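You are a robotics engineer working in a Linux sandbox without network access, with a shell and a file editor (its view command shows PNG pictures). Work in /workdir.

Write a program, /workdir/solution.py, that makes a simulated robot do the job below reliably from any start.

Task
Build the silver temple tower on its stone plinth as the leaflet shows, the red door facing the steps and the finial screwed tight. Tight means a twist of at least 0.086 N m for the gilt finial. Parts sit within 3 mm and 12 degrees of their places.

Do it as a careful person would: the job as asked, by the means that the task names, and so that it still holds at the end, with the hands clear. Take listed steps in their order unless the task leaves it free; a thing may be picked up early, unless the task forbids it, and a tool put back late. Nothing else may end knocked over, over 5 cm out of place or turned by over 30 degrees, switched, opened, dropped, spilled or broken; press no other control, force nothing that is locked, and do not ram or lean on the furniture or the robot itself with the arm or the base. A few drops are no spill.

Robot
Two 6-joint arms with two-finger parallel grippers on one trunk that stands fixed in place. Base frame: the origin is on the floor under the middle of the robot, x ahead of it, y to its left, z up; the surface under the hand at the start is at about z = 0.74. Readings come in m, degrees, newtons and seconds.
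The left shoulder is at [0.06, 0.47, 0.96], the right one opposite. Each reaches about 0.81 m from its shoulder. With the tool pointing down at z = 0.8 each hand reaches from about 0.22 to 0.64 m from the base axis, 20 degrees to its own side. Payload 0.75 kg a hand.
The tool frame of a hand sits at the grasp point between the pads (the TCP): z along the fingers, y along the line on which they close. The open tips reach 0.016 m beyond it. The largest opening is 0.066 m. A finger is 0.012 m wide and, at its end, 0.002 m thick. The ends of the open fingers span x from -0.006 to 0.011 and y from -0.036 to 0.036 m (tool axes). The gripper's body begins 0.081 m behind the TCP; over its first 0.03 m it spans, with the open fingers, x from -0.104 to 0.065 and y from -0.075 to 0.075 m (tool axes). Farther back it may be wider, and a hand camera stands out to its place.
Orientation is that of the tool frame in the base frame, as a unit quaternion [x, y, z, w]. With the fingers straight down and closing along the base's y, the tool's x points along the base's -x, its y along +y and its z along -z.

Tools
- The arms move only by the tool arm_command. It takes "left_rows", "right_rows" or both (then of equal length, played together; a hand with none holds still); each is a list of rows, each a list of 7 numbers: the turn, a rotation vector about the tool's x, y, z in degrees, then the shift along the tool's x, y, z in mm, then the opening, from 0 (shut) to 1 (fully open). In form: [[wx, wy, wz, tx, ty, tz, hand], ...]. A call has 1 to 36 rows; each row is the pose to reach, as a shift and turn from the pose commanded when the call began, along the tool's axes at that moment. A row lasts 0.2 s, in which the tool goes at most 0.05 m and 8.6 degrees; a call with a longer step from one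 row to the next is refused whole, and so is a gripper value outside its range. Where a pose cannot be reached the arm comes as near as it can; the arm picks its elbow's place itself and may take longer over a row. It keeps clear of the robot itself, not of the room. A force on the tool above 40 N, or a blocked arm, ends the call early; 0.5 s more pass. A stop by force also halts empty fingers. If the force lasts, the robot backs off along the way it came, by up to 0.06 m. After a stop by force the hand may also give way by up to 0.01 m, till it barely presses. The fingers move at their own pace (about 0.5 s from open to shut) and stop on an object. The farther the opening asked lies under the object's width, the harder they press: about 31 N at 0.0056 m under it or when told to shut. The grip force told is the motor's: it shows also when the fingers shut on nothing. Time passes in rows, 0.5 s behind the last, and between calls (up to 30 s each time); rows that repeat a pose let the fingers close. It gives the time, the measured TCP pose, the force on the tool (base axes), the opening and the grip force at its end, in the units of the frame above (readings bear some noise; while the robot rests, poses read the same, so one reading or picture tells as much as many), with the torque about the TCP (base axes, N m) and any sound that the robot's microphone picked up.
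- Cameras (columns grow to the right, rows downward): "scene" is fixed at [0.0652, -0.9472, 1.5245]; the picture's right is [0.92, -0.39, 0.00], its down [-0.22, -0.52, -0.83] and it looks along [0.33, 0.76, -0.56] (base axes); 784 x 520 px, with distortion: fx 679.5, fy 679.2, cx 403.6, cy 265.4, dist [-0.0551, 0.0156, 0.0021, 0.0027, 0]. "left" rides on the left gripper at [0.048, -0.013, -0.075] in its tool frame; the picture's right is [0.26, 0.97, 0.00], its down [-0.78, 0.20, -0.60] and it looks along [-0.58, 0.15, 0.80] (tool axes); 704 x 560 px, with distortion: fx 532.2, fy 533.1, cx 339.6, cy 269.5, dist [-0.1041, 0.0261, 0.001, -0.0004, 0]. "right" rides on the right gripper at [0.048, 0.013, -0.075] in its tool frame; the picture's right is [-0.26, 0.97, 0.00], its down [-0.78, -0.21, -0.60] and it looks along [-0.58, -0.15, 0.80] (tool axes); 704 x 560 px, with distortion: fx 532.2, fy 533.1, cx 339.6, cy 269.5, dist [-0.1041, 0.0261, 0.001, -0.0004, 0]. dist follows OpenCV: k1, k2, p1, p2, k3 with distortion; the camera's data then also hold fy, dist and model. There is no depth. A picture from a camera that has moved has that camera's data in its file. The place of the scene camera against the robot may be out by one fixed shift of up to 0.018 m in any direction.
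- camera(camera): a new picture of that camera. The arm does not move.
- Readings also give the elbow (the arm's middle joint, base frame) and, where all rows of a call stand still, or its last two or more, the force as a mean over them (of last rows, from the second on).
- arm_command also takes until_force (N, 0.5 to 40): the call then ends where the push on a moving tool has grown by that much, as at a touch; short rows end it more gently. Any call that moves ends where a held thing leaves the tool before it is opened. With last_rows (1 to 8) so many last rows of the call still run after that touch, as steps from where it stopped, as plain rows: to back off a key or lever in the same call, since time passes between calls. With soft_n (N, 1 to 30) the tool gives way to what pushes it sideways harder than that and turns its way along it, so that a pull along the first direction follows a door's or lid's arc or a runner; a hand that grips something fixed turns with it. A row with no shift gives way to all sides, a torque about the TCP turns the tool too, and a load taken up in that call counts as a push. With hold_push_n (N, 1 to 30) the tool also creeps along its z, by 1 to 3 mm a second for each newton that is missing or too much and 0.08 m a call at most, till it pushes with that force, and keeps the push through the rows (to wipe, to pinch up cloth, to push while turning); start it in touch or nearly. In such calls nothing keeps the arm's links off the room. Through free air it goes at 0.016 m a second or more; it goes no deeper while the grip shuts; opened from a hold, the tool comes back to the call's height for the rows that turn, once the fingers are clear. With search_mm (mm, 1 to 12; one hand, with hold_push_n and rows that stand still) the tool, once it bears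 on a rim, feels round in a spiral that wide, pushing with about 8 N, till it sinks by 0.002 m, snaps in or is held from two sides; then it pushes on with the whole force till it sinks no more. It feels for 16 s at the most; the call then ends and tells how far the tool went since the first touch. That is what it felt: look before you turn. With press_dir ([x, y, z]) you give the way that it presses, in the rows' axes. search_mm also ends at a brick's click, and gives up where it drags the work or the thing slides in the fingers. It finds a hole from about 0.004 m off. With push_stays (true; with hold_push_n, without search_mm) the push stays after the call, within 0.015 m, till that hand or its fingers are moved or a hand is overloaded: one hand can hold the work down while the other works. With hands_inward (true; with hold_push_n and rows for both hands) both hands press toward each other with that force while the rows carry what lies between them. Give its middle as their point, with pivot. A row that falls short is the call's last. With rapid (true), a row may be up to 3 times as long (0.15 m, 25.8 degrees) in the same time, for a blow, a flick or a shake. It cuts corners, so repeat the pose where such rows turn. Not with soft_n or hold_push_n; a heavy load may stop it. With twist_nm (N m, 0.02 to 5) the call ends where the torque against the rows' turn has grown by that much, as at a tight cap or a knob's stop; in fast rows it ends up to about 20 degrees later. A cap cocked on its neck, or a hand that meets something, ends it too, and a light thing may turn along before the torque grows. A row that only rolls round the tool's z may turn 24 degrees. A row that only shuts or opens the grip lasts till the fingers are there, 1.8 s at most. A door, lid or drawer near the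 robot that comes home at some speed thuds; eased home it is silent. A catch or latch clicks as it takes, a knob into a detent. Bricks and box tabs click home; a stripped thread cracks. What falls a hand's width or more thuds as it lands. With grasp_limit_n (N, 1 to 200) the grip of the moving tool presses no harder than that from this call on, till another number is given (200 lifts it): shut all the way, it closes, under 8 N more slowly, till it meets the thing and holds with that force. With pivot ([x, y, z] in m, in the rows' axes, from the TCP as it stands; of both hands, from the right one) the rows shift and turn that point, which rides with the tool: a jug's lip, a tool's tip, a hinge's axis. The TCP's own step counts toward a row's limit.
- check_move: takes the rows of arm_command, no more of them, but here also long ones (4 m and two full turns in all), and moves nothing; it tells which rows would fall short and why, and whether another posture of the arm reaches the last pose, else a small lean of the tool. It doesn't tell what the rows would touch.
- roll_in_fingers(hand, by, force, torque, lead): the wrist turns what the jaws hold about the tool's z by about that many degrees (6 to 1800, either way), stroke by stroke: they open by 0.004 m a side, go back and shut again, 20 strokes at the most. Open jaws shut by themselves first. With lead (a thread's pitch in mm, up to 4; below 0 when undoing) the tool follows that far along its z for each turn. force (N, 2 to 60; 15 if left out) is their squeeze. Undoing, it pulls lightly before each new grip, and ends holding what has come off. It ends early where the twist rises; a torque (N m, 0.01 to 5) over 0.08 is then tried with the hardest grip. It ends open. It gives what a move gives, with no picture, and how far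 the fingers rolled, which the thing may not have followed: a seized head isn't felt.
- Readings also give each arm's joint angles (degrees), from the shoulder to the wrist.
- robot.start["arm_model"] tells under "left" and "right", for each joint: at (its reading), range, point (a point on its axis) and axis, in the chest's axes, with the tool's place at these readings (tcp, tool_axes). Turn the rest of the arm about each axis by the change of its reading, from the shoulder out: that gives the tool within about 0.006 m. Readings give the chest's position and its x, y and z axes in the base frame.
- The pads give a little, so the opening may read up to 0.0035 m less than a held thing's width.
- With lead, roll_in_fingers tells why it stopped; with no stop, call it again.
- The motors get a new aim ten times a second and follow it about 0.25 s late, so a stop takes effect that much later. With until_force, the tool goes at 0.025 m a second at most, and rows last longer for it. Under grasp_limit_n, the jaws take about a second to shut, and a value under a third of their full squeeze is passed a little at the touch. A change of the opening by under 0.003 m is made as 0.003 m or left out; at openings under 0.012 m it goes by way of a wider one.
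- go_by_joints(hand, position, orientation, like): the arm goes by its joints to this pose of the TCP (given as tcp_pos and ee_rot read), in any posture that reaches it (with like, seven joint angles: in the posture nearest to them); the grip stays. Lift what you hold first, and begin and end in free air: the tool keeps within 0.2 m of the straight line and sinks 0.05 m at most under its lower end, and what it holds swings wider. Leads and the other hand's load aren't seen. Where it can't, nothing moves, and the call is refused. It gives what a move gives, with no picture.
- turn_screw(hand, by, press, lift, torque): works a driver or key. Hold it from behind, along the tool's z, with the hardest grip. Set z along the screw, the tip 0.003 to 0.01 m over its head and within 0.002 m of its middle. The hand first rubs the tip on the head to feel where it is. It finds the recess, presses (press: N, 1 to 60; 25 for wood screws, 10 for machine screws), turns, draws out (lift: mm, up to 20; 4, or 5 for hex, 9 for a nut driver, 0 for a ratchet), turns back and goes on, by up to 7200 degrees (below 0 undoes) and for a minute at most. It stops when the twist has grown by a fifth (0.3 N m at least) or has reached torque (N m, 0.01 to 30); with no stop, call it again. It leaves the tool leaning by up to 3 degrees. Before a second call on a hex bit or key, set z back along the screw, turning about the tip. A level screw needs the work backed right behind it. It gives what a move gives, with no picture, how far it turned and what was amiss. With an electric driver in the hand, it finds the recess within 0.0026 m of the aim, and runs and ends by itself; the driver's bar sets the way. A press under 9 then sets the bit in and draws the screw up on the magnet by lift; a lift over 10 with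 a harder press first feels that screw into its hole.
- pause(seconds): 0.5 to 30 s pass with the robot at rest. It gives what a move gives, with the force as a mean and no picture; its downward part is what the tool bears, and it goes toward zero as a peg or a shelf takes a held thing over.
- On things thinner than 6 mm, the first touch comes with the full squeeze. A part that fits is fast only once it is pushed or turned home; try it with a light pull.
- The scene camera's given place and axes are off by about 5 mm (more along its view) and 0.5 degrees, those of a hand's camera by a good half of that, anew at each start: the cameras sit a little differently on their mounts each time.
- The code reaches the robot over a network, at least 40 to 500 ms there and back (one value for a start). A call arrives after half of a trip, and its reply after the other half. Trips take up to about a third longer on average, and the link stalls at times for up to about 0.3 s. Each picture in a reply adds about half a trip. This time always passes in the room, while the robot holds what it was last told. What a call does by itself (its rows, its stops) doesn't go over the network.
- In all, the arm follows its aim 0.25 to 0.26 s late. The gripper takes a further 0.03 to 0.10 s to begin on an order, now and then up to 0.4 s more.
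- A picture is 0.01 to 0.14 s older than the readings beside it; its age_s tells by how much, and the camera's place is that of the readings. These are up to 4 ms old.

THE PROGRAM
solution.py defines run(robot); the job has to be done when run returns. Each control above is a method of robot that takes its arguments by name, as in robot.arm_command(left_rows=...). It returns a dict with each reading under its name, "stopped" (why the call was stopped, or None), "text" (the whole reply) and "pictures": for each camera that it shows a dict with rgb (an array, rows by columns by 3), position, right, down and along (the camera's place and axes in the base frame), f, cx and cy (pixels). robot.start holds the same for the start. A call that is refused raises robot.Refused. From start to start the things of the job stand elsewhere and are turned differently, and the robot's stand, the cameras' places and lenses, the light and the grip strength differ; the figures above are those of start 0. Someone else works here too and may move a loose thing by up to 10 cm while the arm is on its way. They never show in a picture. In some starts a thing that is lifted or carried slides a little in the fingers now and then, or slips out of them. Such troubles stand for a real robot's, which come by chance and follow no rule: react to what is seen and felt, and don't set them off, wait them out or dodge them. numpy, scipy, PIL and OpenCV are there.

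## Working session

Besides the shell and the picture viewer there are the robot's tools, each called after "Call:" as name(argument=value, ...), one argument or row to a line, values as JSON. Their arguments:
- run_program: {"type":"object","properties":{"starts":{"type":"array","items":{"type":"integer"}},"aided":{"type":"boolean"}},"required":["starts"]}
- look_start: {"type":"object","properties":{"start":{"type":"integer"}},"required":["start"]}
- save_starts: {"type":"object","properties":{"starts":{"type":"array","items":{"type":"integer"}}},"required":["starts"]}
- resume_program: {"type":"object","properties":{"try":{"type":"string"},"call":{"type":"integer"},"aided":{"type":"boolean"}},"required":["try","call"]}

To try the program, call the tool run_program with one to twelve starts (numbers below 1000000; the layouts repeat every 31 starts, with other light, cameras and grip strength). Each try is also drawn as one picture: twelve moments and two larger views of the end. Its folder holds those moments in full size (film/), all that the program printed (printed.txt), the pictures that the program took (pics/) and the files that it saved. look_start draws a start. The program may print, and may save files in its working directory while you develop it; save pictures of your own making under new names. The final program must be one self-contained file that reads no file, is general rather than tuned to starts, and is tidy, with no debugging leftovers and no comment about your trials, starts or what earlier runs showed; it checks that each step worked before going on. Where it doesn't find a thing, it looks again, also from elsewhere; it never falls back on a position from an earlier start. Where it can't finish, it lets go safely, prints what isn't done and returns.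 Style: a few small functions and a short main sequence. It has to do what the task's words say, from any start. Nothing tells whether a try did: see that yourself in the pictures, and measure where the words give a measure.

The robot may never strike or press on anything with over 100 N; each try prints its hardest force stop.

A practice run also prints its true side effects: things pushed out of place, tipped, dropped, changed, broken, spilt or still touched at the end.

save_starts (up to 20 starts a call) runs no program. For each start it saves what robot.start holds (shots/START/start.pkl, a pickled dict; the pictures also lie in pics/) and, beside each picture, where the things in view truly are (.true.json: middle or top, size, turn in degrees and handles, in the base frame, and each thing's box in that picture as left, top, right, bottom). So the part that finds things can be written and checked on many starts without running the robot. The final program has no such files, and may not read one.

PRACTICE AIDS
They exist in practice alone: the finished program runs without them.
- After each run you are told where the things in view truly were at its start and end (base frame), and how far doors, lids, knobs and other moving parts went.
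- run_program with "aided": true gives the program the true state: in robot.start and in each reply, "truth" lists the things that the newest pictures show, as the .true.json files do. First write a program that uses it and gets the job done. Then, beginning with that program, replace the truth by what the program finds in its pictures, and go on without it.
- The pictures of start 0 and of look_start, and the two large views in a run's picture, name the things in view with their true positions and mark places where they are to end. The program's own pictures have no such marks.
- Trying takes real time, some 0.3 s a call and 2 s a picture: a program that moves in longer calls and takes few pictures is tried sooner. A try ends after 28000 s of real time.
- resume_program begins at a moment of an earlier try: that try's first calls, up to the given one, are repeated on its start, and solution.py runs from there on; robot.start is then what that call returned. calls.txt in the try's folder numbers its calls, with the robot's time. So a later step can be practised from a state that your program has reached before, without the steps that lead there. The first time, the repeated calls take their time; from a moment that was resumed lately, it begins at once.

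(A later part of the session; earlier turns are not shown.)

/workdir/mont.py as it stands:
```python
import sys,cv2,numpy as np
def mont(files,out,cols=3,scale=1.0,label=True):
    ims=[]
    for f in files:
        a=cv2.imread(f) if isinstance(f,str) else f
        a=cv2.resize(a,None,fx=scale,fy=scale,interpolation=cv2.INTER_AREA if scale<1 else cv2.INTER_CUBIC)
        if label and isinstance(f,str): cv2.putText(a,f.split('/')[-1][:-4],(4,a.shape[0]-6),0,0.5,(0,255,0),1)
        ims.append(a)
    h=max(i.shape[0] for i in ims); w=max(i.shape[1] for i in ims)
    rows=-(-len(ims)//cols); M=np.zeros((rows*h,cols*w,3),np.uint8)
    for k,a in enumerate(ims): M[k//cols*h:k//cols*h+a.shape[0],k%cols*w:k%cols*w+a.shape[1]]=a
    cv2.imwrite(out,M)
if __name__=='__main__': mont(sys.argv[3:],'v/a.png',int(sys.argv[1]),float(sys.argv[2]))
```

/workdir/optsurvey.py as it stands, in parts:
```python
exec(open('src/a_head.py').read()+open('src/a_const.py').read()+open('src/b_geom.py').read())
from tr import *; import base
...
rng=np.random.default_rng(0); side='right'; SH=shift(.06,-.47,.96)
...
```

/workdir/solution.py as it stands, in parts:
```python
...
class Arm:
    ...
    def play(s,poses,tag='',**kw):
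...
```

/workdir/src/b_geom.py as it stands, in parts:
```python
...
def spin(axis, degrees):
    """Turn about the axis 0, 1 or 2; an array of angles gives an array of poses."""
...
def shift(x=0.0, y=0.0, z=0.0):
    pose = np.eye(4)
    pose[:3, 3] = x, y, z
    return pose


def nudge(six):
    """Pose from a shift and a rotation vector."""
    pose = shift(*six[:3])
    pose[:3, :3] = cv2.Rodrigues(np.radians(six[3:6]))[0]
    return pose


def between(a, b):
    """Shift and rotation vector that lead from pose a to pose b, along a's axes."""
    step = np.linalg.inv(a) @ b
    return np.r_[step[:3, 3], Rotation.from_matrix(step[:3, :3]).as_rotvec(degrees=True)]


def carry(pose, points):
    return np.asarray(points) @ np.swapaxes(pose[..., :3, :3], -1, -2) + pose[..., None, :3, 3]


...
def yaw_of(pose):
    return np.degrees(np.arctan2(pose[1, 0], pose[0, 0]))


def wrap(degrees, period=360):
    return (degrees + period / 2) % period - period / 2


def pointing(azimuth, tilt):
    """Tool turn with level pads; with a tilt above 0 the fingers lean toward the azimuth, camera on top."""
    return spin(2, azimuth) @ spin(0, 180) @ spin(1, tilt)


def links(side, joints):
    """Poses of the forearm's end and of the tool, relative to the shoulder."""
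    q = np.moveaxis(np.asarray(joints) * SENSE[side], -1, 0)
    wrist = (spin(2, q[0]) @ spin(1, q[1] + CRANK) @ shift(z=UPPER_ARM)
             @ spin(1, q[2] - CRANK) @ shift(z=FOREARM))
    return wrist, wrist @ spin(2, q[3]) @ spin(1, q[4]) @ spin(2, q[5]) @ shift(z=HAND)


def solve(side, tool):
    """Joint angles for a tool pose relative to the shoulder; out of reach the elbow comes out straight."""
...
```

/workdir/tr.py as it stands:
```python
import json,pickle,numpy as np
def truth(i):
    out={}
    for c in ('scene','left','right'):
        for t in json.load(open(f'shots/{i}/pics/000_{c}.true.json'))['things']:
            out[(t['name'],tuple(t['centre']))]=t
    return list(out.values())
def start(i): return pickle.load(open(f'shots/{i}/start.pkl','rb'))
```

```bash
cd /workdir
cat > src/a_const.py <<'E'
TABLE = 0.74

# The arms: link lengths, joint senses and limits, and the joint poses for surveying and resting.
UPPER_ARM, FOREARM, HAND, CRANK = 0.30594, 0.3, 0.2, 11.31
SENSE = {"left": np.array([-1, 1, 1, -1, 1, -1]), "right": np.ones(6)}
LOWEST, HIGHEST = np.array([-60, -95, 28, -160, 16, -172]), np.array([125, 66, 160, 160, 123, 172])
REST = np.array([5, -35, 110, 0, 80, 0.0])
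SURVEY = np.array([[30, 3, 81, 5, 73, 153], [66, 16, 69, -1, 69, 136], [-9, -5, 103, 53, 82, 76],
                   [53, 14, 79, 5, 113, 32], [30, 23, 64, 29, 111, 7], [60, 7, 76, -30, 102, -98],
                   [25, 2, 86, -27, 77, -99], [51, 17, 85, -47, 63, -119], [63, -2, 97, -33, 42, -144.0]])
# How far out the readings may be: six joints, the shoulder's shift and lean, the camera's shift and turn.
DOUBT = np.r_[1, 1, 1, 2.5, 1.5, 1.5, [0.005] * 3, 0.5, 0.5, [0.002] * 3, [0.2] * 3]

E
cat > src/c_arm.py <<'E'

# ---------------------------------------------------------------- arms and cameras

class Mishap(Exception):
    """A step that did not work out and has to be tried afresh."""


def camera_pose(picture):
    pose = shift(*picture["position"])
    pose[:3, :3] = Rotation.from_matrix(np.c_[picture["right"], picture["down"], picture["along"]]).as_matrix()
    return pose


class Arm:
    """One arm, driven in joint space, with its calibration and the play of its joints."""

    def __init__(self, robot, side):
        self.robot, self.side = robot, side
        self.shoulder = shift(*np.add(robot.start["chest position"], robot.start["arm_model"][side]["point"][1]))
        self.fault = np.zeros(len(DOUBT))
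        self.play = np.array([[-0.15, -2.0, -0.15, -0.3, -0.15, -0.3], [0.15, 0.0, 0.15, 0.3, 0.15, 0.3]])
        self.grip, self.held = WIDEST, None
        self.mount = inv(self.read(robot.start)) @ camera_pose(robot.start["pictures"][side])
        self.aim = self.goal = self.joints

    def read(self, reply):
        pose = shift(*reply[f"{self.side}_tcp_pos"])
        pose[:3, :3] = Rotation.from_quat(reply[f"{self.side}_ee_rot"]).as_matrix()
        self.joints = solve(self.side, inv(self.shoulder) @ pose)
        self.opening = reply[f"{self.side}_opening"]
        return pose

    def root(self):
        return self.shoulder @ nudge(np.r_[self.fault[6:11], 0])

    def tool(self, joints=None):
        """True pose of the tool at these joint readings."""
        return self.root() @ links(self.side, (self.joints if joints is None else joints) + self.fault[:6])[1]

    def camera(self, joints=None):
        return self.tool(joints) @ self.mount @ nudge(self.fault[11:])

    def joints_for(self, pose):
        return solve(self.side, inv(self.root()) @ pose) - self.fault[:6]

    def look(self):
        return View(self, self.robot.camera(camera=self.side)["pictures"][self.side])

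    def send(self, aims, **options):
        """Plays one row for each set of joint angles."""
        here = links(self.side, self.aim)[1]
        steps = [between(here, pose) for pose in links(self.side, aims)[1]]
        rows = [np.r_[step[3:], step[:3] * 1000, min(self.grip / WIDEST, 1)].tolist() for step in steps]
        reply = self.robot.arm_command(**{f"{self.side}_rows": rows}, **options)
        self.read(reply)
        self.aim = aims[-1]
        if reply["stopped"]:
            self.aim = self.goal = self.joints
            raise Mishap(reply["stopped"])
        return reply

    def follow(self, path, stride=0.04, slack=0.03):
        """Runs through joint positions, leading each joint by its play, which is learnt on the way."""
        aims, here, lead, sense = [self.aim], self.joints, self.aim - self.joints, np.full(6, -1)
        for joints in path:
            moving = abs(joints - here) > slack
            sense = np.where(moving, joints > here, sense)
            lead = np.where(moving, self.play[sense, range(6)], lead)
            here = np.where(moving, joints, here)
            aims += list(self.rows_between(aims[-1], here + lead, stride))
        aims = np.array(aims[1:] + aims[-1:] * 2)
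        self.goal = path[-1]
        for first in range(0, len(aims), 20):
            self.send(aims[first:first + 20])
        for joint in np.flatnonzero(sense >= 0):
            self.play[sense[joint], joint] += np.clip(here[joint] - self.joints[joint], -0.3, 0.3) * 0.7

    def rows_between(self, start, end, stride):
        for count in itertools.count(1):
            aims = np.linspace(start, end, count + 1)
            poses = links(self.side, aims)[1]
            steps = inv(poses[:-1]) @ poses[1:]
            turns = Rotation.from_matrix(steps[:, :3, :3]).magnitude()
            if norm(steps[:, :3, 3], axis=1).max() < stride and np.degrees(turns.max()) < 8.3:
                return aims[1:]

    def line(self, start, end, stride=0.012):
        """Joint positions along a straight way between two poses."""
        step = between(start, end)
        count = int(max(norm(step[:3]) / stride, norm(step[3:]) / 5)) + 1
        return np.array([self.joints_for(start @ nudge(step * k / count)) for k in range(1, count + 1)])

    def glide(self, pose, stride=0.012):
        self.follow(self.line(self.tool(self.goal), pose, stride))

    def settle(self, pose, tolerance=0.0005, tries=6):
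        """Corrects until the tool stands over the pose."""
        for _ in range(tries):
            error = pose[:3, 3] - self.tool()[:3, 3]
            if norm(error * [1, 1, 0.5]) < tolerance:
                break
            self.follow([self.joints_for(pose)])

    def set_grip(self, width, **options):
        self.grip = width
        self.send(np.array([self.aim] * 3), **options)


class View:
    """A picture of a hand's camera; its pose follows the arm's calibration."""

    def __init__(self, arm, picture):
        self.arm, self.rgb, self.dist = arm, picture["rgb"], np.array(picture["dist"], float)
        self.matrix = np.array([[picture["f"], 0, picture["cx"]], [0, picture["fy"], picture["cy"]], [0, 0, 1]])
        self.joints = solve(arm.side, inv(arm.shoulder) @ camera_pose(picture) @ inv(arm.mount))
        self.opening = arm.opening
        self.place()

    def place(self):
        self.pose = self.arm.camera(self.joints)
        self.eye = self.pose[:3, 3]

    def project(self, points):
        """Pixels of points in the base frame; those far outside the picture get negative ones."""
        x, y, z = np.moveaxis((points - self.eye) @ self.pose[:3, :3], -1, 0)
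        behind = np.hypot(x, y) > 1.1 * z
        x, y = x / np.maximum(z, 1e-3), y / np.maximum(z, 1e-3)
        (k1, k2, p1, p2, k3), r = self.dist, x * x + y * y
        gain = 1 + r * (k1 + r * (k2 + r * k3)) + 2 * (p1 * y + p2 * x)
        pixels = np.stack([x * gain + p2 * r, y * gain + p1 * r], -1) * self.matrix.diagonal()[:2]
        return np.where(behind[..., None], -99.0, pixels + self.matrix[:2, 2])

    def cast(self, pixels, z):
        """Points at the height z that these pixels show."""
        flat = cv2.undistortPoints(np.reshape(pixels, (-1, 1, 2)).astype(float), self.matrix, self.dist)[:, 0]
        rays = np.c_[flat, np.ones(len(flat))] @ self.pose[:3, :3].T
        return self.eye + rays * ((z - self.eye[2]) / rays[:, 2])[:, None]

E
cat > src/d_calib.py <<'E'

# ---------------------------------------------------------------- calibration on the parts' holes

def sample(image, pixels):
    flat = pixels.reshape(len(pixels), -1, 2).astype(np.float32)
    return cv2.remap(image, flat, None, cv2.INTER_LINEAR).reshape(pixels.shape[:-1] + image.shape[2:])


def find_holes(view):
    """Pixels of small dark spots that are ringed by something brighter."""
    plane = np.moveaxis(np.mgrid[0.12:0.75:0.001, -0.52:0.55:0.001, :1], 0, -1)[:, :, 0] + [0, 0, TABLE + 0.015]
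    grey = sample(view.rgb[..., :2].mean(-1, dtype=np.float32), view.project(plane))
    middle = cv2.GaussianBlur(grey, (0, 0), 1.3)
    ring = cv2.erode(cv2.GaussianBlur(grey, (0, 0), 0.7), cv2.circle(np.zeros((15, 15), np.uint8), (7, 7), 7, 1))
    score = (ring - middle) / (ring + 10)
    peaks = (score == cv2.dilate(score, np.ones((9, 9)))) & (score > 0.3)
    around, spots = np.mgrid[-7:8, -7:8], []
    for i, j in np.argwhere(peaks[7:-7, 7:-7]) + 7:
        depth = ring[i, j] * 0.8 - grey[i - 7:i + 8, j - 7:j + 8]
        weight = np.clip(depth / max(ring[i, j] * 0.8 - middle[i, j] * 1.2, 1), 0, 1) * (norm(around, axis=0) < 7)
        spots.append(plane[i, j] + np.r_[(around * weight).sum((1, 2)) / weight.sum() * 0.001, 0])
    return view.project(np.reshape(spots, (-1, 3)))


class Marks:
    """Holes seen from many poses; adjusting them together with the arms' faults calibrates the arms."""

    def __init__(self, arms):
        self.arms, self.sightings = arms, []
        self.points, self.height, self.doubt = np.zeros((0, 3)), np.zeros(0), np.zeros(0)

    def add(self, view):
        """Matches the view's holes with the known ones, keeps the others as new, and adjusts everything."""
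        pixels = find_holes(view)
        if not len(pixels):
            return
        marks = np.full(len(pixels), -1)
        if len(self.points):
            offsets = np.stack([view.cast(pixels, point[2]) - point for point in self.points], 1)[..., :2]
            trials = np.vstack([[0, 0], offsets[norm(offsets, axis=-1) < 0.05]])
            gaps = norm(offsets - trials[:, None, None], axis=-1)
            votes = np.exp(-(gaps.min(2) / 0.01) ** 2).sum(1) - (norm(trials, axis=1) / 0.04) ** 2
            gaps = gaps[votes.argmax()]
            marks = np.where(gaps.min(1) < 0.018, gaps.argmin(1), -1)
        known = marks >= 0
        self.sightings.append((view, marks[known], pixels[known]))
        self.adjust()
        marks[~known] = len(self.points) + np.arange((~known).sum())
        if not known.all():
            self.points = np.vstack([self.points, view.cast(pixels[~known], TABLE + 0.015)])
            self.height = np.r_[self.height, np.full((~known).sum(), TABLE + 0.015)]
            self.doubt = np.r_[self.doubt, np.full((~known).sum(), 0.006)]
        self.sightings[-1] = (view, marks, pixels)

    def misfit(self, values):
        faults, points = np.split(values, [len(self.arms) * len(DOUBT)])
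        self.points = points.reshape(-1, 3)
        for arm, fault in zip(self.arms, faults.reshape(len(self.arms), -1)):
            arm.fault = fault * DOUBT
        errors = []
        for view, marks, pixels in self.sightings:
            view.place()
            error = (view.project(self.points[marks]) - pixels) / 0.6
            errors.append((error / (1 + (error ** 2).sum(1, keepdims=True) / 4) ** 0.35).ravel())
        return np.concatenate(errors + [faults, (self.points[:, 2] - self.height) / self.doubt])

    def adjust(self):
        values = np.concatenate([arm.fault / DOUBT for arm in self.arms] + [self.points.ravel()])
        self.misfit(least_squares(self.misfit, values, x_scale="jac", ftol=1e-3, max_nfev=12).x)

E
cat > src/a_head.py <<'E'
"""Builds the silver temple tower: threads each part onto the plinth's rod, then screws the finial on.

Lengths are in metres, angles in degrees, poses are 4x4 matrices in the base frame. The arms'
readings are some degrees out, so each arm is first calibrated on the holes of the parts.
"""
import itertools
from dataclasses import dataclass, field

import cv2
import numpy as np
from numpy.linalg import inv, norm
from scipy.optimize import least_squares, linear_sum_assignment
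from scipy.spatial.transform import Rotation

E
echo 'WIDEST = 0.066' >> src/a_const.py
cat > dbg.py <<'E'

# ======== debug layer ========
import pickle, time, traceback
np.set_printoptions(precision=4, suppress=True, linewidth=170)
LOG=[]; TAG=['']
class Spy:
    def __init__(s,r): s.r=r; s.start=r.start; s.Refused=r.Refused; s.n=0; s.truth=r.start.get('truth'); LOG.append(('start',{k:v for k,v in r.start.items() if k!='pictures'},{c:{k:v for k,v in p.items() if k!='rgb'} for c,p in r.start['pictures'].items()}))
    def __getattr__(s,name):
        def f(**kw):
            rep=getattr(s.r,name)(**kw); s.n+=1; s.last=rep
            if rep.get('truth'): s.truth=rep['truth']
            if rep.get('stopped'): print('  [call %d %s stopped: %s]'%(s.n,name,rep['stopped']))
            LOG.append((name,s.n,kw,{k:v for k,v in rep.items() if k!='pictures'},{c:{k:v for k,v in p.items() if k!='rgb'} for c,p in (rep.get('pictures') or {}).items()}))
            return rep
        return f
def dump(): pickle.dump(LOG,open('log.pkl','wb'))
E
cat > build.sh <<'E'
#!/bin/bash
cd /workdir
if [ -z "$1" ]; then cat src/*.py > solution.py; else cat src/*.py dbg.py "$@" > solution.py; fi
python3 -m py_compile solution.py && wc -l solution.py
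E
chmod +x build.sh
cat > t1.py <<'E'
def run(robot):
    robot=Spy(robot)
    try:
        arms=[Arm(robot,s) for s in('left','right')]
        for a in arms: a.glide(shift(z=max(0,1.09-a.tool()[2,3])+.001)@a.tool(),0.03)
        for a in arms: a.follow([REST])
        M=Marks(arms)
        for a in arms:
            for q in SURVEY:
                a.follow([q]); t=time.process_time(); M.add(a.look()); print(a.side,(a.joints-q).round(2),len(M.sightings[-1][1]),len(M.points),'%.1f'%(time.process_time()-t))
            a.follow([REST])
        print(M.points); print([a.fault for a in arms])
        # servo test
        a=arms[1]; rng=np.random.default_rng(0)
        for az in(15,75):
            P=shift(.38,-.12,1.04)@pointing(az,35); a.follow([a.joints_for(P)]); print(a.joints)
            for k in range(4):
                P=shift(*rng.uniform(-.03,.03,2),0)@shift(.38,-.12,1.02)@pointing(az,35); a.glide(shift(z=.02)@P); a.glide(P)
                for i in range(7):
                    print(i,((P[:3,3]-a.tool()[:3,3])*1000).round(1),(a.joints_for(P)-a.joints).round(2),(a.aim-a.joints).round(2))
                    a.follow([a.joints_for(P)])
                print(a.play)
    finally: dump()
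E
./build.sh t1.py
```

```text
348 solution.py
```

Call:
run_program(
  starts=[0],
  aided=true,
)

```text
start 0: the program crashed; ended at 0 s after 0 calls; force stops 0; side effects: none; picture: runs/009_start0/film.png
truly, at the start (base frame, m): stone plinth middle [0.417, 0.02, 0.851], turned 99.0 degrees; silver terrace middle [0.539, 0.017, 0.747], turned -13.0 degrees; silver shrine room middle [0.292, -0.177, 0.755], turned -87.0 degrees; widest silver roof middle [0.3, 0.16, 0.748], turned -104.0 degrees; gilt spacer middle [0.257, -0.011, 0.745], turned -95.0 degrees; wide silver roof middle [0.533, -0.24, 0.748], turned -129.0 degrees; gilt spacer middle [0.534, 0.178, 0.745], turned 150.0 degrees; medium silver roof middle [0.307, 0.303, 0.748], turned -74.0 degrees; gilt spacer middle [0.29, -0.106, 0.745], turned 72.0 degrees; narrow silver roof middle [0.604, -0.133, 0.748], turned 16.0 degrees; gilt spacer middle [0.479, -0.168, 0.745], turned 140.0 degrees; narrowest silver roof middle [0.355, -0.276, 0.748], turned 144.0 degrees; silver crown block middle [0.311, -0.044, 0.745], turned 19.0 degrees; gilt finial middle [0.467, -0.088, 0.749], turned 21.0 degrees; red polish stick middle [0.259, -0.42, 0.767], turned -100.0 degrees
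truly, at the end (base frame, m): stone plinth middle [0.417, 0.02, 0.851], turned 99.0 degrees; silver terrace middle [0.539, 0.017, 0.747], turned -13.0 degrees; silver shrine room middle [0.292, -0.177, 0.755], turned -87.0 degrees; widest silver roof middle [0.3, 0.16, 0.748], turned -104.0 degrees; gilt spacer middle [0.257, -0.011, 0.745], turned -95.0 degrees; wide silver roof middle [0.533, -0.24, 0.748], turned -129.0 degrees; gilt spacer middle [0.534, 0.178, 0.745], turned 150.0 degrees; medium silver roof middle [0.307, 0.303, 0.748], turned -74.0 degrees; gilt spacer middle [0.29, -0.106, 0.745], turned 72.0 degrees; narrow silver roof middle [0.604, -0.133, 0.748], turned 16.0 degrees; gilt spacer middle [0.479, -0.168, 0.745], turned 140.0 degrees; narrowest silver roof middle [0.355, -0.276, 0.748], turned 144.0 degrees; silver crown block middle [0.311, -0.044, 0.745], turned 19.0 degrees; gilt finial middle [0.467, -0.088, 0.749], turned 21.0 degrees; red polish stick middle [0.259, -0.42, 0.767], turned -100.0 degrees
Traceback (most recent call last):
  File "solution.py", line 5, in <module>
    SENSE = {"left": np.array([-1, 1, 1, -1, 1, -1]), "right": np.ones(6)}
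                     ^^
NameError: name 'np' is not defined
```

```bash
cd /workdir && mv src/a_head.py src/a0_head.py && mv src/a_const.py src/a1_const.py && cat > build.sh <<'E'
#!/bin/bash
cd /workdir; export LC_ALL=C
if [ -z "$1" ]; then cat src/*.py > solution.py; else cat src/*.py dbg.py "$@" > solution.py; fi
python3 lint.py solution.py && wc -l solution.py
E
cat > lint.py <<'E'
import sys,dis,builtins,types
src=open(sys.argv[1]).read(); code=compile(src,sys.argv[1],'exec'); g={'__name__':'x'}; sys.modules['x']=types.ModuleType('x'); exec(code,g)
used=set()
def walk(c):
    for i in dis.get_instructions(c):
        if i.opname in('LOAD_GLOBAL','LOAD_NAME'):
            used.add(i.argval)
            if i.opname=='LOAD_GLOBAL' and i.argval not in g and not hasattr(builtins,i.argval): print('UNDEFINED',i.argval,'in',c.co_name,i.positions.lineno)
    for k in c.co_consts:
        if isinstance(k,types.CodeType): walk(k)
walk(code)
if len(sys.argv)>2: print('unused',[k for k in g if k not in used and not k.startswith('__')])
E
./build.sh t1.py
```

```text
348 solution.py
```

Call:
run_program(
  starts=[0],
  aided=true,
)

```text
start 0: the program ran to its end; ended at 216 s after 120 calls; force stops 0; side effects: none; picture: runs/010_start0/film.png
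truly, at the start (base frame, m): stone plinth middle [0.417, 0.02, 0.851], turned 99.0 degrees; silver terrace middle [0.539, 0.017, 0.747], turned -13.0 degrees; silver shrine room middle [0.292, -0.177, 0.755], turned -87.0 degrees; widest silver roof middle [0.3, 0.16, 0.748], turned -104.0 degrees; gilt spacer middle [0.257, -0.011, 0.745], turned -95.0 degrees; wide silver roof middle [0.533, -0.24, 0.748], turned -129.0 degrees; gilt spacer middle [0.534, 0.178, 0.745], turned 150.0 degrees; medium silver roof middle [0.307, 0.303, 0.748], turned -74.0 degrees; gilt spacer middle [0.29, -0.106, 0.745], turned 72.0 degrees; narrow silver roof middle [0.604, -0.133, 0.748], turned 16.0 degrees; gilt spacer middle [0.479, -0.168, 0.745], turned 140.0 degrees; narrowest silver roof middle [0.355, -0.276, 0.748], turned 144.0 degrees; silver crown block middle [0.311, -0.044, 0.745], turned 19.0 degrees; gilt finial middle [0.467, -0.088, 0.749], turned 21.0 degrees; red polish stick middle [0.259, -0.42, 0.767], turned -100.0 degrees
truly, at the end (base frame, m): stone plinth middle [0.417, 0.02, 0.851], turned 99.0 degrees; silver terrace middle [0.539, 0.017, 0.747], turned -13.0 degrees; silver shrine room middle [0.292, -0.177, 0.755], turned -87.0 degrees; widest silver roof middle [0.3, 0.16, 0.748], turned -104.0 degrees; gilt spacer middle [0.257, -0.011, 0.745], turned -95.0 degrees; wide silver roof middle [0.533, -0.24, 0.748], turned -129.0 degrees; gilt spacer middle [0.534, 0.178, 0.745], turned 150.0 degrees; medium silver roof middle [0.307, 0.303, 0.748], turned -74.0 degrees; gilt spacer middle [0.29, -0.106, 0.745], turned 72.0 degrees; narrow silver roof middle [0.604, -0.133, 0.748], turned 16.0 degrees; gilt spacer middle [0.479, -0.168,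 0.745], turned 140.0 degrees; narrowest silver roof middle [0.355, -0.276, 0.748], turned 144.0 degrees; silver crown block middle [0.311, -0.044, 0.745], turned 19.0 degrees; gilt finial middle [0.467, -0.088, 0.749], turned 21.0 degrees; yellow calico mop middle [0.325, -0.405, 0.748], turned -90.0 degrees; red polish stick middle [0.259, -0.42, 0.767], turned -100.0 degrees
34]
6 [-0.3 -0.8 -1.5] [ 0.01 -0.07  0.34 -0.09 -0.23  0.03] [ 0.31 -1.24 -0.18 -0.59 -0.33  0.35]
[[ 0.0077 -1.2056 -0.5015 -0.3522 -0.2513 -0.0174]
 [ 0.3112  0.7258  0.1357 -0.2052  0.0678  0.346 ]]
0 [-0.2  0.9  0.4] [ 0.05  0.13 -0.23  0.11  0.22 -0.39] [ 0.05  0.85 -0.03 -0.08 -0.03 -0.28]
1 [ 1.3 -0.9  1.2] [-0.1  -0.03 -0.24 -0.32  0.13  0.12] [ 0.21  0.79 -0.74 -0.44  0.1   0.01]
2 [-0.3  0.4  0.3] [ 0.16  0.03 -0.19 -0.4   0.16  0.48] [ 0.17  0.85 -0.86 -0.75  0.22  0.82]
3 [-0.6  0.3 -0.6] [ 0.07 -0.02  0.15  0.05 -0.12  0.14] [ 0.31  0.79 -0.66 -0.51  0.04  0.7 ]
4 [ 0.4 -0.4  1.5] [-0.03 -0.14 -0.09 -0.13  0.03 -0.11] [ 0.26  0.67 -0.05 -0.45 -0.06  0.54]
5 [-0.4 -0.3 -0.8] [ 0.02  0.04  0.02 -0.11  0.13  0.48] [ 0.13 -1.13 -0.68 -0.63  0.21  0.45]
6 [-0.8  0.1 -0.8] [-0.02  0.04  0.1   0.24  0.1  -0.24] [ 0.1   0.84 -0.6  -0.36  0.27  0.33]
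[[ 0.1299 -1.1422 -0.6867 -0.4358 -0.0723  0.3934]
 [ 0.268   0.6598  0.0294 -0.5747  0.0314  0.4065]]
0 [-0.2  0.6 -1.5] [-0.06  0.17  0.13  0.48 -0.1  -0.48] [ 0.23  0.83  0.16 -0.09 -0.17 -0.08]
1 [-0.1 -0.   0.2] [ 0.07 -0.02 -0.07 -0.25  0.07  0.11] [ 0.2   0.76  0.05 -0.61 -0.08  0.3 ]
2 [-0.9  0.5 -1. ] [ 0.03 -0.04  0.32  0.39 -0.26 -0.46] [ 0.27  0.74 -0.47 -0.26 -0.14  0.13]
3 [-0.5  0.3  0.4] [-0.03 -0.06  0.08  0.32  0.01 -0.37] [ 0.21 -1.16  0.15 -0.22 -0.09 -0.11]
4 [-0.3  0.4  0.4] [-0.04 -0.02  0.02  0.32  0.02 -0.37] [ 0.14 -1.16  0.15 -0.01 -0.07 -0.32]
5 [0.2 0.4 0. ] [ 0.01  0.02  0.01  0.08 -0.12  0.09] [ 0.17 -1.12  0.13 -0.03 -0.22 -0.06]
6 [ 1.1 -0.1 -0.4] [-0.01  0.07 -0.02 -0.17 -0.23 -0.27] [ 0.14 -1.07  0.11 -0.23 -0.32  0.11]
[[ 0.1636 -1.152  -0.5883 -0.6174 -0.2122  0.1174]
 [ 0.2636  0.6815  0.1436 -0.1809 -0.0613  0.1895]]
0 [ 0.8 -1.  -1. ] [-0.16  0.14 -0.05 -0.07  0.15  0.11] [ 0.18  0.82  0.09 -0.25 -0.06  0.23]
1 [ 0.7 -0.7  0. ] [-0.03 -0.13  0.2  -0.13 -0.38  0.24] [ 0.13  0.65 -0.31 -0.59 -0.42  0.49]
2 [0.1 0.6 0.4] [ 0.09 -0.06  0.06  0.01 -0.27 -0.  ] [ 0.23 -1.26  0.17 -0.54 -0.38  0.42]
3 [ 0.3  0.8 -0.3] [ 0.07  0.13 -0.12 -0.05 -0.07  0.05] [ 0.31 -1.11  0.03 -0.6  -0.37  0.48]
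4 [-0.1  0.4 -0.4] [ 0.05  0.11 -0.1  -0.07  0.08 -0.01] [ 0.34  0.8  -0.47 -0.61 -0.27  0.41]
5 [-0.4  0.4 -0.6] [ 0.03  0.09 -0.01  0.1   0.06 -0.14] [ 0.35  0.85 -0.44 -0.49 -0.19  0.28]
6 [ 0.1 -0.9 -0.7] [-0.09  0.05 -0.01 -0.12  0.19  0.13] [ 0.23  0.88 -0.44 -0.35 -0.02  0.33]
[[ 0.1301 -1.1522 -0.4414 -0.511  -0.2893  0.2882]
 [ 0.3395  0.724   0.0661 -0.3172 -0.1471  0.4198]]
```

```bash
cd /workdir && head -90 runs/010_start0/printed.txt; ls runs/010_start0 runs/010_start0/pics | head -20; sed -n 1,12p runs/010_start0/calls.txt | cut -c1-200
```

```text
left [-0.46 -0.59  0.32  0.78 -0.07 -0.39] 7 7 0.2
left [ 0.14 -0.17 -0.31 -0.25  0.33  0.07] 8 13 0.3
left [-0.26 -0.43 -0.21  0.35  0.52 -0.33] 6 13 0.4
left [ 0.12 -0.29  0.01  0.2  -0.23  0.51] 9 14 0.4
left [ 0.28  0.28 -0.32 -0.41 -0.18  0.01] 9 16 0.6
left [ 0.01 -0.42 -0.01  0.07 -0.26  0.09] 10 16 0.3
left [-0.14 -0.01 -0.06  0.62 -0.17 -0.5 ] 4 16 0.4
left [ 0.06  0.06 -0.1   0.26  0.26 -0.25] 1 16 0.4
left [ 0.13 -0.29  0.32 -0.73 -0.15  0.7 ] 8 17 0.6
right [-0.56 -0.67  0.5   0.95 -0.04 -0.52] 9 20 1.0
right [ 0.34 -0.45  0.23 -0.52 -0.01  0.48] 7 20 1.1
right [-0.45 -0.38 -0.1   0.4   0.61 -0.65] 9 20 0.9
right [-0.03 -0.17 -0.32  0.07 -0.31 -0.  ] 7 22 0.8
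right [ 0.12  0.46 -0.43 -0.15  0.22 -0.04] 9 22 0.9
right [ 0.12 -0.61 -0.03  0.05 -0.22  0.36] 9 22 0.8
right [-0.13 -0.07 -0.29  0.71 -0.02 -0.71] 7 22 0.8
right [-0.09 -0.2  -0.37  0.62  0.23 -0.09] 4 22 0.8
right [ 0.14 -0.21 -0.16 -0.56  0.28  0.38] 10 23 0.8
[[ 0.2693  0.5553  0.755 ]
 [ 0.2714  0.4963  0.7603]
 [ 0.2713  0.441   0.7611]
 [ 0.3062  0.3039  0.7534]
 [ 0.3564  0.5216  0.758 ]
 [ 0.3561  0.4461  0.759 ]
 [ 0.533   0.1794  0.7484]
 [ 0.2565 -0.0096  0.7494]
 [ 0.2986  0.1616  0.7542]
 [ 0.2889 -0.1048  0.7499]
 [ 0.3099 -0.0432  0.7485]
 [ 0.5384  0.0184  0.7523]
 [ 0.6035 -0.1318  0.7561]
 [ 0.1889  0.172   0.755 ]
 [ 0.4777 -0.1671  0.7502]
 [ 0.5325 -0.239   0.7566]
 [ 0.3545 -0.2746  0.7568]
 [ 0.2906 -0.1758  0.769 ]
 [ 0.3243 -0.4035  0.7556]
 [ 0.3243 -0.4733  0.7563]
 [ 0.1853 -0.1743  0.755 ]
 [ 0.188  -0.0462  0.755 ]
 [ 0.4412  0.4412  0.755 ]]
[array([ 0.8458, -0.2262,  0.0585, -3.0578, -0.129 , -1.8961, -0.0019, -0.001 , -0.0048,  0.0454,  0.0279, -0.0008,  0.0002,  0.0013,  0.0518,  0.1117,  0.1335]), array([-0.4224,  0.0323,  0.4114,  1.621 , -0.0507,  2.3102,  0.0019,  0.0009,  0.0012, -0.0496, -0.1189, -0.0013, -0.002 , -0.0037,  0.1427,  0.0679,  0.1158])]
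[  57.1337    4.7908   94.9747  -28.9203   55.5497 -130.0473]
0 [ 2.5 -2.  -0.5] [-0.42  0.11 -0.08  0.1   0.03 -0.67] [-0.15  0.82  0.23 -0.37 -0.3   0.05]
1 [ 2.3 -1.1  1.6] [-0.42 -0.09 -0.16  0.3  -0.16 -0.68] [-0.36  0.7  -0.47  0.06 -0.   -0.82]
2 [-0.3 -0.7 -0.3] [ 0.11 -0.08  0.23 -0.41 -0.02  0.61] [-0.04 -1.24 -0.19 -0.45 -0.32  0.26]
3 [-0.2 -0.9 -1.4] [ 0.05  0.14 -0.   -0.14  0.38 -0.28] [ 0.26 -1.07  0.25 -0.54  0.07  0.23]
4 [ 0.6 -0.7 -0.7] [-0.15  0.16 -0.2   0.29  0.31 -0.33] [ 0.09  0.89  0.05 -0.21  0.36 -0.46]
5 [ 0.5 -0.2  1.1] [-0.09 -0.09 -0.06  0.06 -0.02  0.37] [-0.16  0.75 -0.32 -0.19  0.23  0.02]
6 [0.3 0.6 0.8] [-0.07 -0.12  0.08  0.12 -0.39 -0.49] [-0.21 -1.24 -0.22 -0.09 -0.14 -0.18]
[[-0.1471 -1.136  -0.2435 -0.3002 -0.2322 -0.2313]
 [ 0.1381  0.7792  0.2428 -0.1662  0.239   0.1067]]
0 [ 0.5 -0.7 -1.8] [-0.22  0.1   0.13  0.3  -0.17 -0.22] [-0.06  0.88  0.19 -0.06 -0.4  -0.14]
1 [ 0.4 -1.  -0.2] [-0.22 -0.02 -0.05  0.39  0.11 -0.29] [-0.37  0.82  0.1   0.22 -0.24 -0.52]
2 [-0.5  1.   1.1] [ 0.23 -0.01 -0.12 -0.26  0.1   0.56] [-0.07  0.84 -0.37 -0.22  0.26  0.13]
3 [-0.5  1.5  1.1] [ 0.09 -0.07 -0.08  0.14 -0.22  0.19] [ 0.09  0.78 -0.41 -0.01  0.01  0.12]
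4 [-0.1 -0.2 -0.9] [-0.    0.09  0.01  0.05  0.08  0.  ] [ 0.06 -0.88 -0.38 -0.09 -0.2   0.07]
5 [ 0.2 -0.2 -0.5] [ 0.01  0.01  0.13 -0.2  -0.12 -0.06] [ 0.07  0.84 -0.26 -0.31 -0.04  0.  ]
6 [ 0.  -0.6  1.3] [-0.   -0.23  0.1  -0.14 -0.04  0.19] [ 0.06  0.6   0.22 -0.19 -0.26 -0.03]
[[-0.142  -1.0508 -0.379  -0.1218 -0.2492 -0.088 ]
 [ 0.063   0.8377  0.2195 -0.2459 -0.0085  0.023 ]]
0 [-0.   0.1 -0.7] [ 0.09  0.    0.22 -0.36 -0.22  0.21] [-0.08  0.66  0.43 -0.48 -0.47  0.23]
1 [-0.5 -0.2  0.2] [ 0.05 -0.05  0.01 -0.02  0.14  0.01] [ 0.11  0.61  0.38 -0.36 -0.26  0.18]
2 [0.8 1.5 2.6] [ 0.   -0.06 -0.29 -0.01 -0.18 -0.05] [ 0.1  -1.11  0.08 -0.34 -0.15  0.12]
3 [-0.1  0.5  0. ] [ 0.    0.02 -0.04  0.09 -0.07  0.09] [ 0.1  -1.07 -0.39 -0.24 -0.37 -0.21]
4 [-0.1 -0.9 -0.8] [-0.02  0.04  0.03 -0.02  0.23 -0.19] [ 0.08 -1.05 -0.34 -0.12 -0.12 -0.01]
5 [1.6 0.9 2. ] [-0.1   0.09 -0.43  0.02  0.01  0.16] [-0.    0.75 -0.05 -0.08 -0.08 -0.07]
6 [0.6 0.1 0.8] [ 0.01  0.02 -0.1  -0.22  0.   -0.05] [-0.1   0.75 -0.45 -0.33 -0.09 -0.01]
[[-0.1005 -1.0746 -0.3084 -0.5024 -0.1914 -0.0083]
 [ 0.0997  0.7396  0.1682 -0.1157 -0.0871  0.0101]]
0 [-0.9  0.4 -0.2] [ 0.05 -0.05  0.05  0.2  -0.04  0.06] [-0.05  0.69  0.26 -0.3  -0.23  0.07]
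1 [0.5 0.6 0.8] [ 0.04  0.13 -0.3  -0.1   0.19  0.08] [ 0.04 -1.11 -0.05 -0.   -0.02  0.13]
2 [0.  0.9 0.3] [ 0.07  0.16 -0.29  0.02  0.2  -0.05] [ 0.1   0.87 -0.6  -0.34  0.2   0.06]
3 [-0.3  0.8 -0.5] [-0.01 -0.    0.1   0.17 -0.32 -0.  ] [ 0.07  0.82 -0.42 -0.2  -0.18 -0.22]
4 [ 0.2 -0.1  0.7] [-0.04 -0.09  0.03 -0.01 -0.1   0.18] [ 0.04  0.73  0.07  0.02 -0.18 -0.03]
5 [ 0.1 -0.7  0.6] [-0.01 -0.1   0.05 -0.12  0.06  0.1 ] [-0.08 -1.25  0.09 -0.09 -0.09  0.17]
6 [ 0.2 -0.5 -1. ] [-0.04  0.11 -0.01  0.01  0.12  0.03] [-0.11 -1.11  0.05 -0.34  0.05  0.18]
[[-0.0963 -1.1454 -0.4448 -0.3396 -0.109  -0.2213]
 [ 0.0754  0.8532  0.0497  0.0232  0.1755  0.0365]]
[ 39.7942   3.6283  96.1569  23.4117  52.8693 131.4778]
0 [ 0.1 -0.3 -1.2] [ 0.07 -0.11  0.41 -0.14 -0.56  0.29] [ 0.27  0.69  0.46 -0.24 -0.72  0.07]
1 [ 0.2 -0.4  1.3] [-0.12 -0.09 -0.08  0.19  0.16 -0.25] [ 0.14 -1.23  0.18 -0.19 -0.2   0.15]
2 [ 0.5 -0.2 -0.6] [-0.12  0.05  0.1   0.3  -0.13 -0.42] [-0.14 -1.15 -0.44  0.09  0.04 -0.44]
3 [-0.3  0.5  1.1] [ 0.16 -0.   -0.27 -0.4   0.22  0.57] [ 0.05  0.73 -0.07 -0.39 -0.03  0.35]
4 [-0.1  0.4  0.4] [ 0.11 -0.01 -0.07 -0.19 -0.02  0.1 ] [ 0.28  0.71 -0.54 -0.44  0.06  0.33]
5 [-0.2  0.1  0.2] [ 0.08 -0.06  0.02 -0.16 -0.06  0.05] [ 0.33  0.67 -0.49 -0.55  0.02  0.34]
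6 [-0.3 -0.8 -1.5] [ 0.01 -0.07  0.34 -0.09 -0.23  0.03] [ 0.31 -1.24 -0.18 -0.59 -0.33  0.35]
[[ 0.0077 -1.2056 -0.5015 -0.3522 -0.2513 -0.0174]
 [ 0.3112  0.7258  0.1357 -0.2052  0.0678  0.346 ]]
0 [-0.2  0.9  0.4] [ 0.05  0.13 -0.23  0.11  0.22 -0.39] [ 0.05  0.85 -0.03 -0.08 -0.03 -0.28]
runs/010_start0:
calls.txt
film
film.png
log.pkl
pics
printed.txt
solution.py

runs/010_start0/pics:
000_left.json
000_left.png
000_right.json
000_right.png
000_scene.json
000_scene.png
008_left.json
008_left.png
010_left.json
010_left.png
1 1.3 s arm_command
2 2.6 s arm_command
3 5.9 s arm_command
4 9.4 s arm_command
5 13.9 s arm_command
6 14.1 s camera
7 17.3 s arm_command
8 17.5 s camera
9 21.7 s arm_command
10 21.9 s camera
11 26.7 s arm_command
12 26.9 s camera
```

```bash
cd /workdir && cat > src/e_shape.py <<'E'

# ---------------------------------------------------------------- shapes and their edges in pictures

class Shape:
    """A square or round body given by (half width, height) pairs, with points along its edges."""

    def __init__(self, name, millimetres, sides=4, hole=True):
        self.name, self.profile, self.round = name, np.array(millimetres) / 1000, sides > 4
        self.half, self.height = self.profile.max(0)
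        turn = np.radians(np.arange(sides + 1) * 360 / sides + 45)
        rim = np.c_[np.cos(turn), np.sin(turn)] / (1 if self.round else np.cos(np.pi / 4))
        rings = np.array([np.c_[rim * half, np.full(sides + 1, z)] for half, z in self.profile])
        walls = np.cross(rings[:-1, 1:] - rings[:-1, :-1], rings[1:, :-1] - rings[:-1, :-1])
        faces = np.concatenate([np.tile(-UP, (1, sides, 1)), walls, np.tile(UP, (1, sides, 1))])
        edges = []
        for k, s in itertools.product(range(len(rings)), range(sides)):
            edges.append((rings[k, s], rings[k, s + 1], faces[k, s], faces[k + 1, s], 0.6 * (not self.round)))
            if k:
                edges.append((rings[k - 1, s], rings[k, s], faces[k, s - 1], faces[k, s], 0.3 * (not self.round)))
            if hole and k in (0, len(rings) - 1):
                a, b = (np.r_[rim[s + n] * HOLE / 2, self.profile[k, 1]] for n in (0, 1))
                edges.append((a, b, faces[-1 if k else 0, 0], faces[-1 if k else 0, 0], 2.0))
        spread = []
        for a, b, one, other, crease in edges:
            count = int(norm(b - a) ** 0.5 / 0.02) + 1
            spread += [np.r_[a + (b - a) * (n + 0.5) / count, (b - a) / norm(b - a), one, other, crease,
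                             norm(b - a) / count * 100] for n in range(count)]
        self.points, self.along, self.one, self.other, rest = np.split(np.array(spread), [3, 6, 9, 12], axis=1)
        self.crease, self.length = rest.T

    def evidence(self, views, poses):
        """For each pose, how well the views show this shape's edges there."""
        total = np.zeros(len(poses))
        points, ahead = carry(poses, self.points), carry(poses, self.points + self.along * 0.0005)
        for view in views:
            rays = carry(inv(poses), [view.eye]) - self.points
            one, other = (rays * self.one).sum(-1) > 0, (rays * self.other).sum(-1) > 0
            pixels = view.project(points)
            across = (view.project(ahead) - pixels)[..., ::-1] * [1, -1]
            across *= 1.2 / (norm(across, axis=-1, keepdims=True) + 1e-9)
            step = norm(sample(view.tones, pixels + across) - sample(view.tones, pixels - across), axis=-1)
            weight = ((one ^ other) + (one & other) * self.crease) * self.length * sample(view.open, pixels)
            total += (weight * np.log((step + 0.05) / 0.17)).sum(1)
        return total

    def fit(self, views, pose, steps, reach=2):
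        """The best pose near the given one, by shifts and turns that start at the given steps and shrink."""
        free = np.flatnonzero(steps)
        for level in range(6):
            grid = np.array(list(itertools.product(range(-reach, reach + 1), repeat=len(free))))
            trials = pose @ nudge(grid @ np.diag(steps)[free] / 2 ** level)
            scores = self.evidence(views, trials) - 1e-6 * norm(grid, axis=1)
            pose, reach = trials[scores.argmax()], 1
        return pose, scores.max()


def roof(name, width):
    return Shape(f"{name} roof", [(width / 2, 0), (width / 2, 7), (11, 17)])


TERRACE, SHRINE = Shape("terrace", [(29, 0), (29, 14)]), Shape("shrine room", [(17, 0), (17, 30)])
SPACER, CROWN = Shape("spacer", [(10, 0), (10, 11)]), Shape("crown block", [(11, 0), (11, 7.5), (8, 10)])
TOWER = [TERRACE, SHRINE, roof("widest", 58), SPACER, roof("wide", 51), SPACER, roof("medium", 44), SPACER,
         roof("narrow", 37), SPACER, roof("narrowest", 30), CROWN]
FINIAL = Shape("finial", [(9, 0), (9, 11), (3.5, 15.5), (6, 20), (2.5, 27), (0.5, 36)], 16, hole=False)
SLAB = Shape("plinth", [(55, 0), (55, 29)], hole=False)

E
python3 - <<'E'
import re
s=open('src/b_geom.py').read()
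s=s.replace('''    """Pose from a shift and a rotation vector."""
    pose = shift(*six[:3])
    pose[:3, :3] = cv2.Rodrigues(np.radians(six[3:6]))[0]
    return pose''','''    """Pose from a shift and a rotation vector; an array of those gives an array of poses."""
    six = np.asarray(six, float)
    pose = np.zeros(six.shape[:-1] + (4, 4)) + np.eye(4)
    pose[..., :3, 3], pose[..., :3, :3] = six[..., :3], Rotation.from_rotvec(np.radians(six[..., 3:])).as_matrix()
    return pose''')
open('src/b_geom.py','w').write(s)
s=open('src/c_arm.py').read()
s=s.replace('''        self.opening = arm.opening
        self.place()
''','''        self.tones = cv2.GaussianBlur(np.log(self.rgb + np.float32(25)), (0, 0), 0.9)
        self.place()
        self.open = np.ones(self.rgb.shape[:2], np.float32)
        for finger in carry(arm.tool(self.joints), fingers(arm.opening)):
            pixels = self.project(finger, clip=False)
            cv2.fillConvexPoly(self.open, cv2.convexHull(pixels.astype(np.int32)), 0)
''')
open('src/c_arm.py','w').write(s)
s=open('src/a1_const.py').read()
s+="HOLE = 0.007\nUP = np.array([0, 0, 1.0])\n"
open('src/a1_const.py','w').write(s)
E
cat > off.py <<'E'
"""offline helpers: load the current source and replay logged pictures"""
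import glob,pickle,sys,types,os,time
import numpy as np,cv2
sys.modules['sol']=sol=types.ModuleType('sol')
exec(compile(''.join(open(f).read() for f in sorted(glob.glob('/workdir/src/*.py'))),'sol','exec'),sol.__dict__)
from sol import *
from mont import mont
from tr import truth
np.set_printoptions(precision=4,suppress=True,linewidth=170)
class Fake: pass
def load(d):
    """arms, {call:View}, log"""
    L=pickle.load(open(d+'/log.pkl','rb')); r=Fake(); r.start=dict(L[0][1],pictures=L[0][2])
    arms={s:Arm(r,s) for s in('left','right')}; V={}; names=sorted(glob.glob(d+'/pics/*_left.png')+glob.glob(d+'/pics/*_right.png'))[2:]; k=0
    for l in L[1:]:
        if l[0]=='camera':
            s=l[2]['camera']; p=dict(l[4][s],rgb=cv2.imread(names[k])[...,::-1].copy()); V[l[1]]=View(arms[s],p); V[l[1]].truth=l[3].get('truth'); V[l[1]].file=names[k]; k+=1
        elif l[0]=='note': pass
        else:
            for a in arms.values(): a.read(l[3])
    return list(arms.values()),V,L
def draw(v,items=(),crop=None,scale=1,mask=False):
    im=cv2.resize(np.ascontiguousarray(v.rgb[...,::-1]),None,fx=scale,fy=scale,interpolation=cv2.INTER_CUBIC)
    if mask:
        cv2.drawContours(im,cv2.findContours(cv2.resize(v.open,None,fx=scale,fy=scale).astype(np.uint8),cv2.RETR_LIST,cv2.CHAIN_APPROX_SIMPLE)[0],-1,(255,0,255),1)
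    for sh,pose in items:
        rays=carry(inv(pose),[v.eye])-sh.points; a,b=(rays*sh.one).sum(-1)>0,(rays*sh.other).sum(-1)>0; w=(a^b)+(a&b)*sh.crease
        for u in (v.project(carry(pose,sh.points[w>0]))+.5)*scale-.5: cv2.circle(im,tuple((u*16).astype(int).tolist()),14,(0,255,0),-1,cv2.LINE_AA,4)
    if crop is not None:
        c=(v.project(np.array(crop[0]))+.5)*scale; im=cv2.getRectSubPix(im,(crop[1],crop[1]),tuple(map(float,c)))
    return im
E
cat > src/b2_hand.py <<'E'

def fingers(opening):
    """Points on the two fingers, in the tool frame."""
    back = np.linspace(0, 0.08, 9)
    return np.array([[(0.003 + x * (0.006 + 0.25 * b), side * (opening / 2 + thick * (0.003 + 0.25 * b)), 0.016 - b)
                      for b in back for x in (-1, 0, 1) for thick in (0, 1)] for side in (-1, 1)])

E
mv src/b_geom.py src/b1_geom.py
python3 - <<'E'
s=open('/workdir/src/c_arm.py').read()
s=s.replace('''        for finger in carry(arm.tool(self.joints), fingers(arm.opening)):
            pixels = self.project(finger, clip=False)
            cv2.fillConvexPoly(self.open, cv2.convexHull(pixels.astype(np.int32)), 0)
''','''        for finger in carry(inv(arm.mount), fingers(arm.opening)):
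            pixels = (finger / finger[:, 2:] @ self.matrix.T)[finger[:, 2] > 0.02, :2]
            cv2.fillConvexPoly(self.open, cv2.convexHull(pixels.astype(np.int32)), 0)
''')
open('/workdir/src/c_arm.py','w').write(s)
E
cat > o1.py <<'E'
from off import *
arms,V,L=load('runs/010_start0'); M=Marks(arms)
for v in V.values(): M.add(v)
kinds=list(dict.fromkeys(TOWER)); T=truth(0); items=[]
t0=time.time()
for m,p in enumerate(M.points):
    vs=[v for v,marks,_ in M.sightings if m in marks]
    tt=min(T,key=lambda t:norm(p[:2]-t['centre'][:2]))
    yaws=np.arange(0,90,3.); sc=np.array([k.evidence(vs,shift(*p[:2],p[2]-k.height)@spin(2,yaws)) for k in kinds])/len(vs)
    k=sc.max(1).argmax(); print(m,len(vs),'%.4f'%p[2],tt['name'] if norm(p[:2]-tt['centre'][:2])<.01 else '-',kinds[k].name,sc.max(1).round(0),wrap(yaws[sc[k].argmax()]-tt['yaw'],90))
    if len(vs)>2:
        pose,s=kinds[k].fit(vs,shift(*p[:2],p[2]-kinds[k].height)@spin(2,yaws[sc[k].argmax()]),[.001,.001,.001,0,0,2],1); items.append((kinds[k],pose)); print('      ',pose[:3,3],wrap(yaw_of(pose)-tt['yaw'],90).round(1))
print(time.time()-t0)
vs=list(V.values()); mont([draw(vs[i],items,mask=True) for i in (4,14)],'v/a.png',2)
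E
python3 o1.py
```

```text
0 1 0.7550 - crown block [-2. -2. -2. 21. -1.  4. 10. 12. 22.] 8.0
1 3 0.7607 - spacer [-8. -0. -6. 18. -4. -1.  4.  8. 17.] -1.0
       [0.271  0.4964 0.7489] -1.7
2 4 0.7615 - spacer [-10.  -3. -10.  16.  -7.  -3.   2.   6.  15.] -28.0
       [0.2711 0.4409 0.7502] -28.1
3 7 0.7538 medium silver roof medium roof [-3. 10.  2. 13.  9. 35. 11.  9. 10.] 2.0
       [0.3059 0.3039 0.7376] 0.4
4 2 0.7583 - crown block [-4. 10. -8. 18.  0. 11. 18. 19. 20.] 29.0
5 4 0.7594 - narrowest roof [-3. 15. -6. 17.  0.  7. 17. 20. 19.] 32.0
       [0.356  0.446  0.7407] 30.0
6 10 0.7487 gilt spacer spacer [-15.  -2.  -9.  27.  -4.   2.   8.  14.  24.] 0.0
       [0.533  0.1793 0.7377] 0.4
7 5 0.7499 gilt spacer spacer [-17.  -4. -14.  26.  -9.  -4.   3.  11.  21.] -1.0
       [ 0.2562 -0.0096  0.7388] -0.4
8 7 0.7548 widest silver roof widest roof [35. -5. 53.  9.  6. -4. -3.  1.  5.] -1.0
       [0.2985 0.1614 0.7388] -0.6
9 8 0.7503 gilt spacer spacer [-17.  -7. -14.  22. -11.  -6.   1.  10.  19.] 0.0
       [ 0.2887 -0.1047  0.7394] 0.1
10 10 0.7490 silver crown block crown block [-17.  -6. -14.  19. -11.  -6.   0.   8.  24.] 2.0
       [ 0.3101 -0.0434  0.7389] -0.1
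11 11 0.7526 silver terrace terrace [ 49.  -4.  10.  -4.   5.  -3.  -9. -10.  -9.] 1.0
       [0.5383 0.0183 0.7388] 0.4
12 9 0.7563 narrow silver roof narrow roof [-8.  8. -4. 14.  4. 13. 34. 21. 11.] -1.0
       [ 0.6034 -0.132   0.7394] -0.2
13 2 0.7519 gilt spacer spacer [-13.  -1. -12.  20.  -8.  -4.   1.   8.  18.] -1.0
14 1 0.7550 - spacer [ -6.  -3.  -4.   4. -10.  -9.  -7.  -2.   1.] 14.0
15 10 0.7505 gilt spacer spacer [-19.  -5. -15.  26. -10.  -5.   3.  11.  22.] 1.0
       [ 0.4775 -0.1672  0.7395] 1.0
16 8 0.7569 wide silver roof wide roof [ 7.  4. 14. 11. 49. 15.  6.  5.  8.] 0.0
       [ 0.5323 -0.2393  0.7403] 0.4
17 1 0.7550 - spacer [-13.  -8. -17.   1. -14. -11.  -8.  -6.  -1.] 32.0
18 10 0.7571 narrowest silver roof narrowest roof [-14.   4.  -8.  19.  -2.   5.  12.  27.  16.] 0.0
       [ 0.3541 -0.2746  0.7405] 0.2
19 7 0.7694 silver shrine room shrine room [-11.  42. -17.  -2. -10.   0.  19.   5.  -5.] 0.0
       [ 0.2905 -0.1759  0.7397] -0.8
20 3 0.7559 - shrine room [ -9.  13. -15.   6.  -5.   3.  12.  11.   4.] -44.0
       [ 0.324  -0.4038  0.7266] -43.9
21 2 0.7566 - narrow roof [-10.   9. -12.   5.  -3.   3.  10.   8.   2.] 31.0
22 4 0.7504 gilt spacer spacer [-22.  -8. -18.  25. -12.  -6.   4.  16.  23.] -1.0
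       [ 0.2562 -0.0097  0.7389] 0.2
23 1 0.7550 - narrow roof [-2.  0. -1.  3. -2. -1.  8.  3. -2.] 20.0
24 1 0.7550 - crown block [-15.  -4. -17.   4.  -7. -10.  -7.   0.   6.] 0.0
25 1 0.7550 medium silver roof medium roof [ 1. 13.  1. 11. 10. 34. 18.  9.  8.] -1.0
26 1 0.7550 - terrace [10.  3.  4.  6. -1. -1.  0.  2.  6.] -4.0
3.7713515758514404
```

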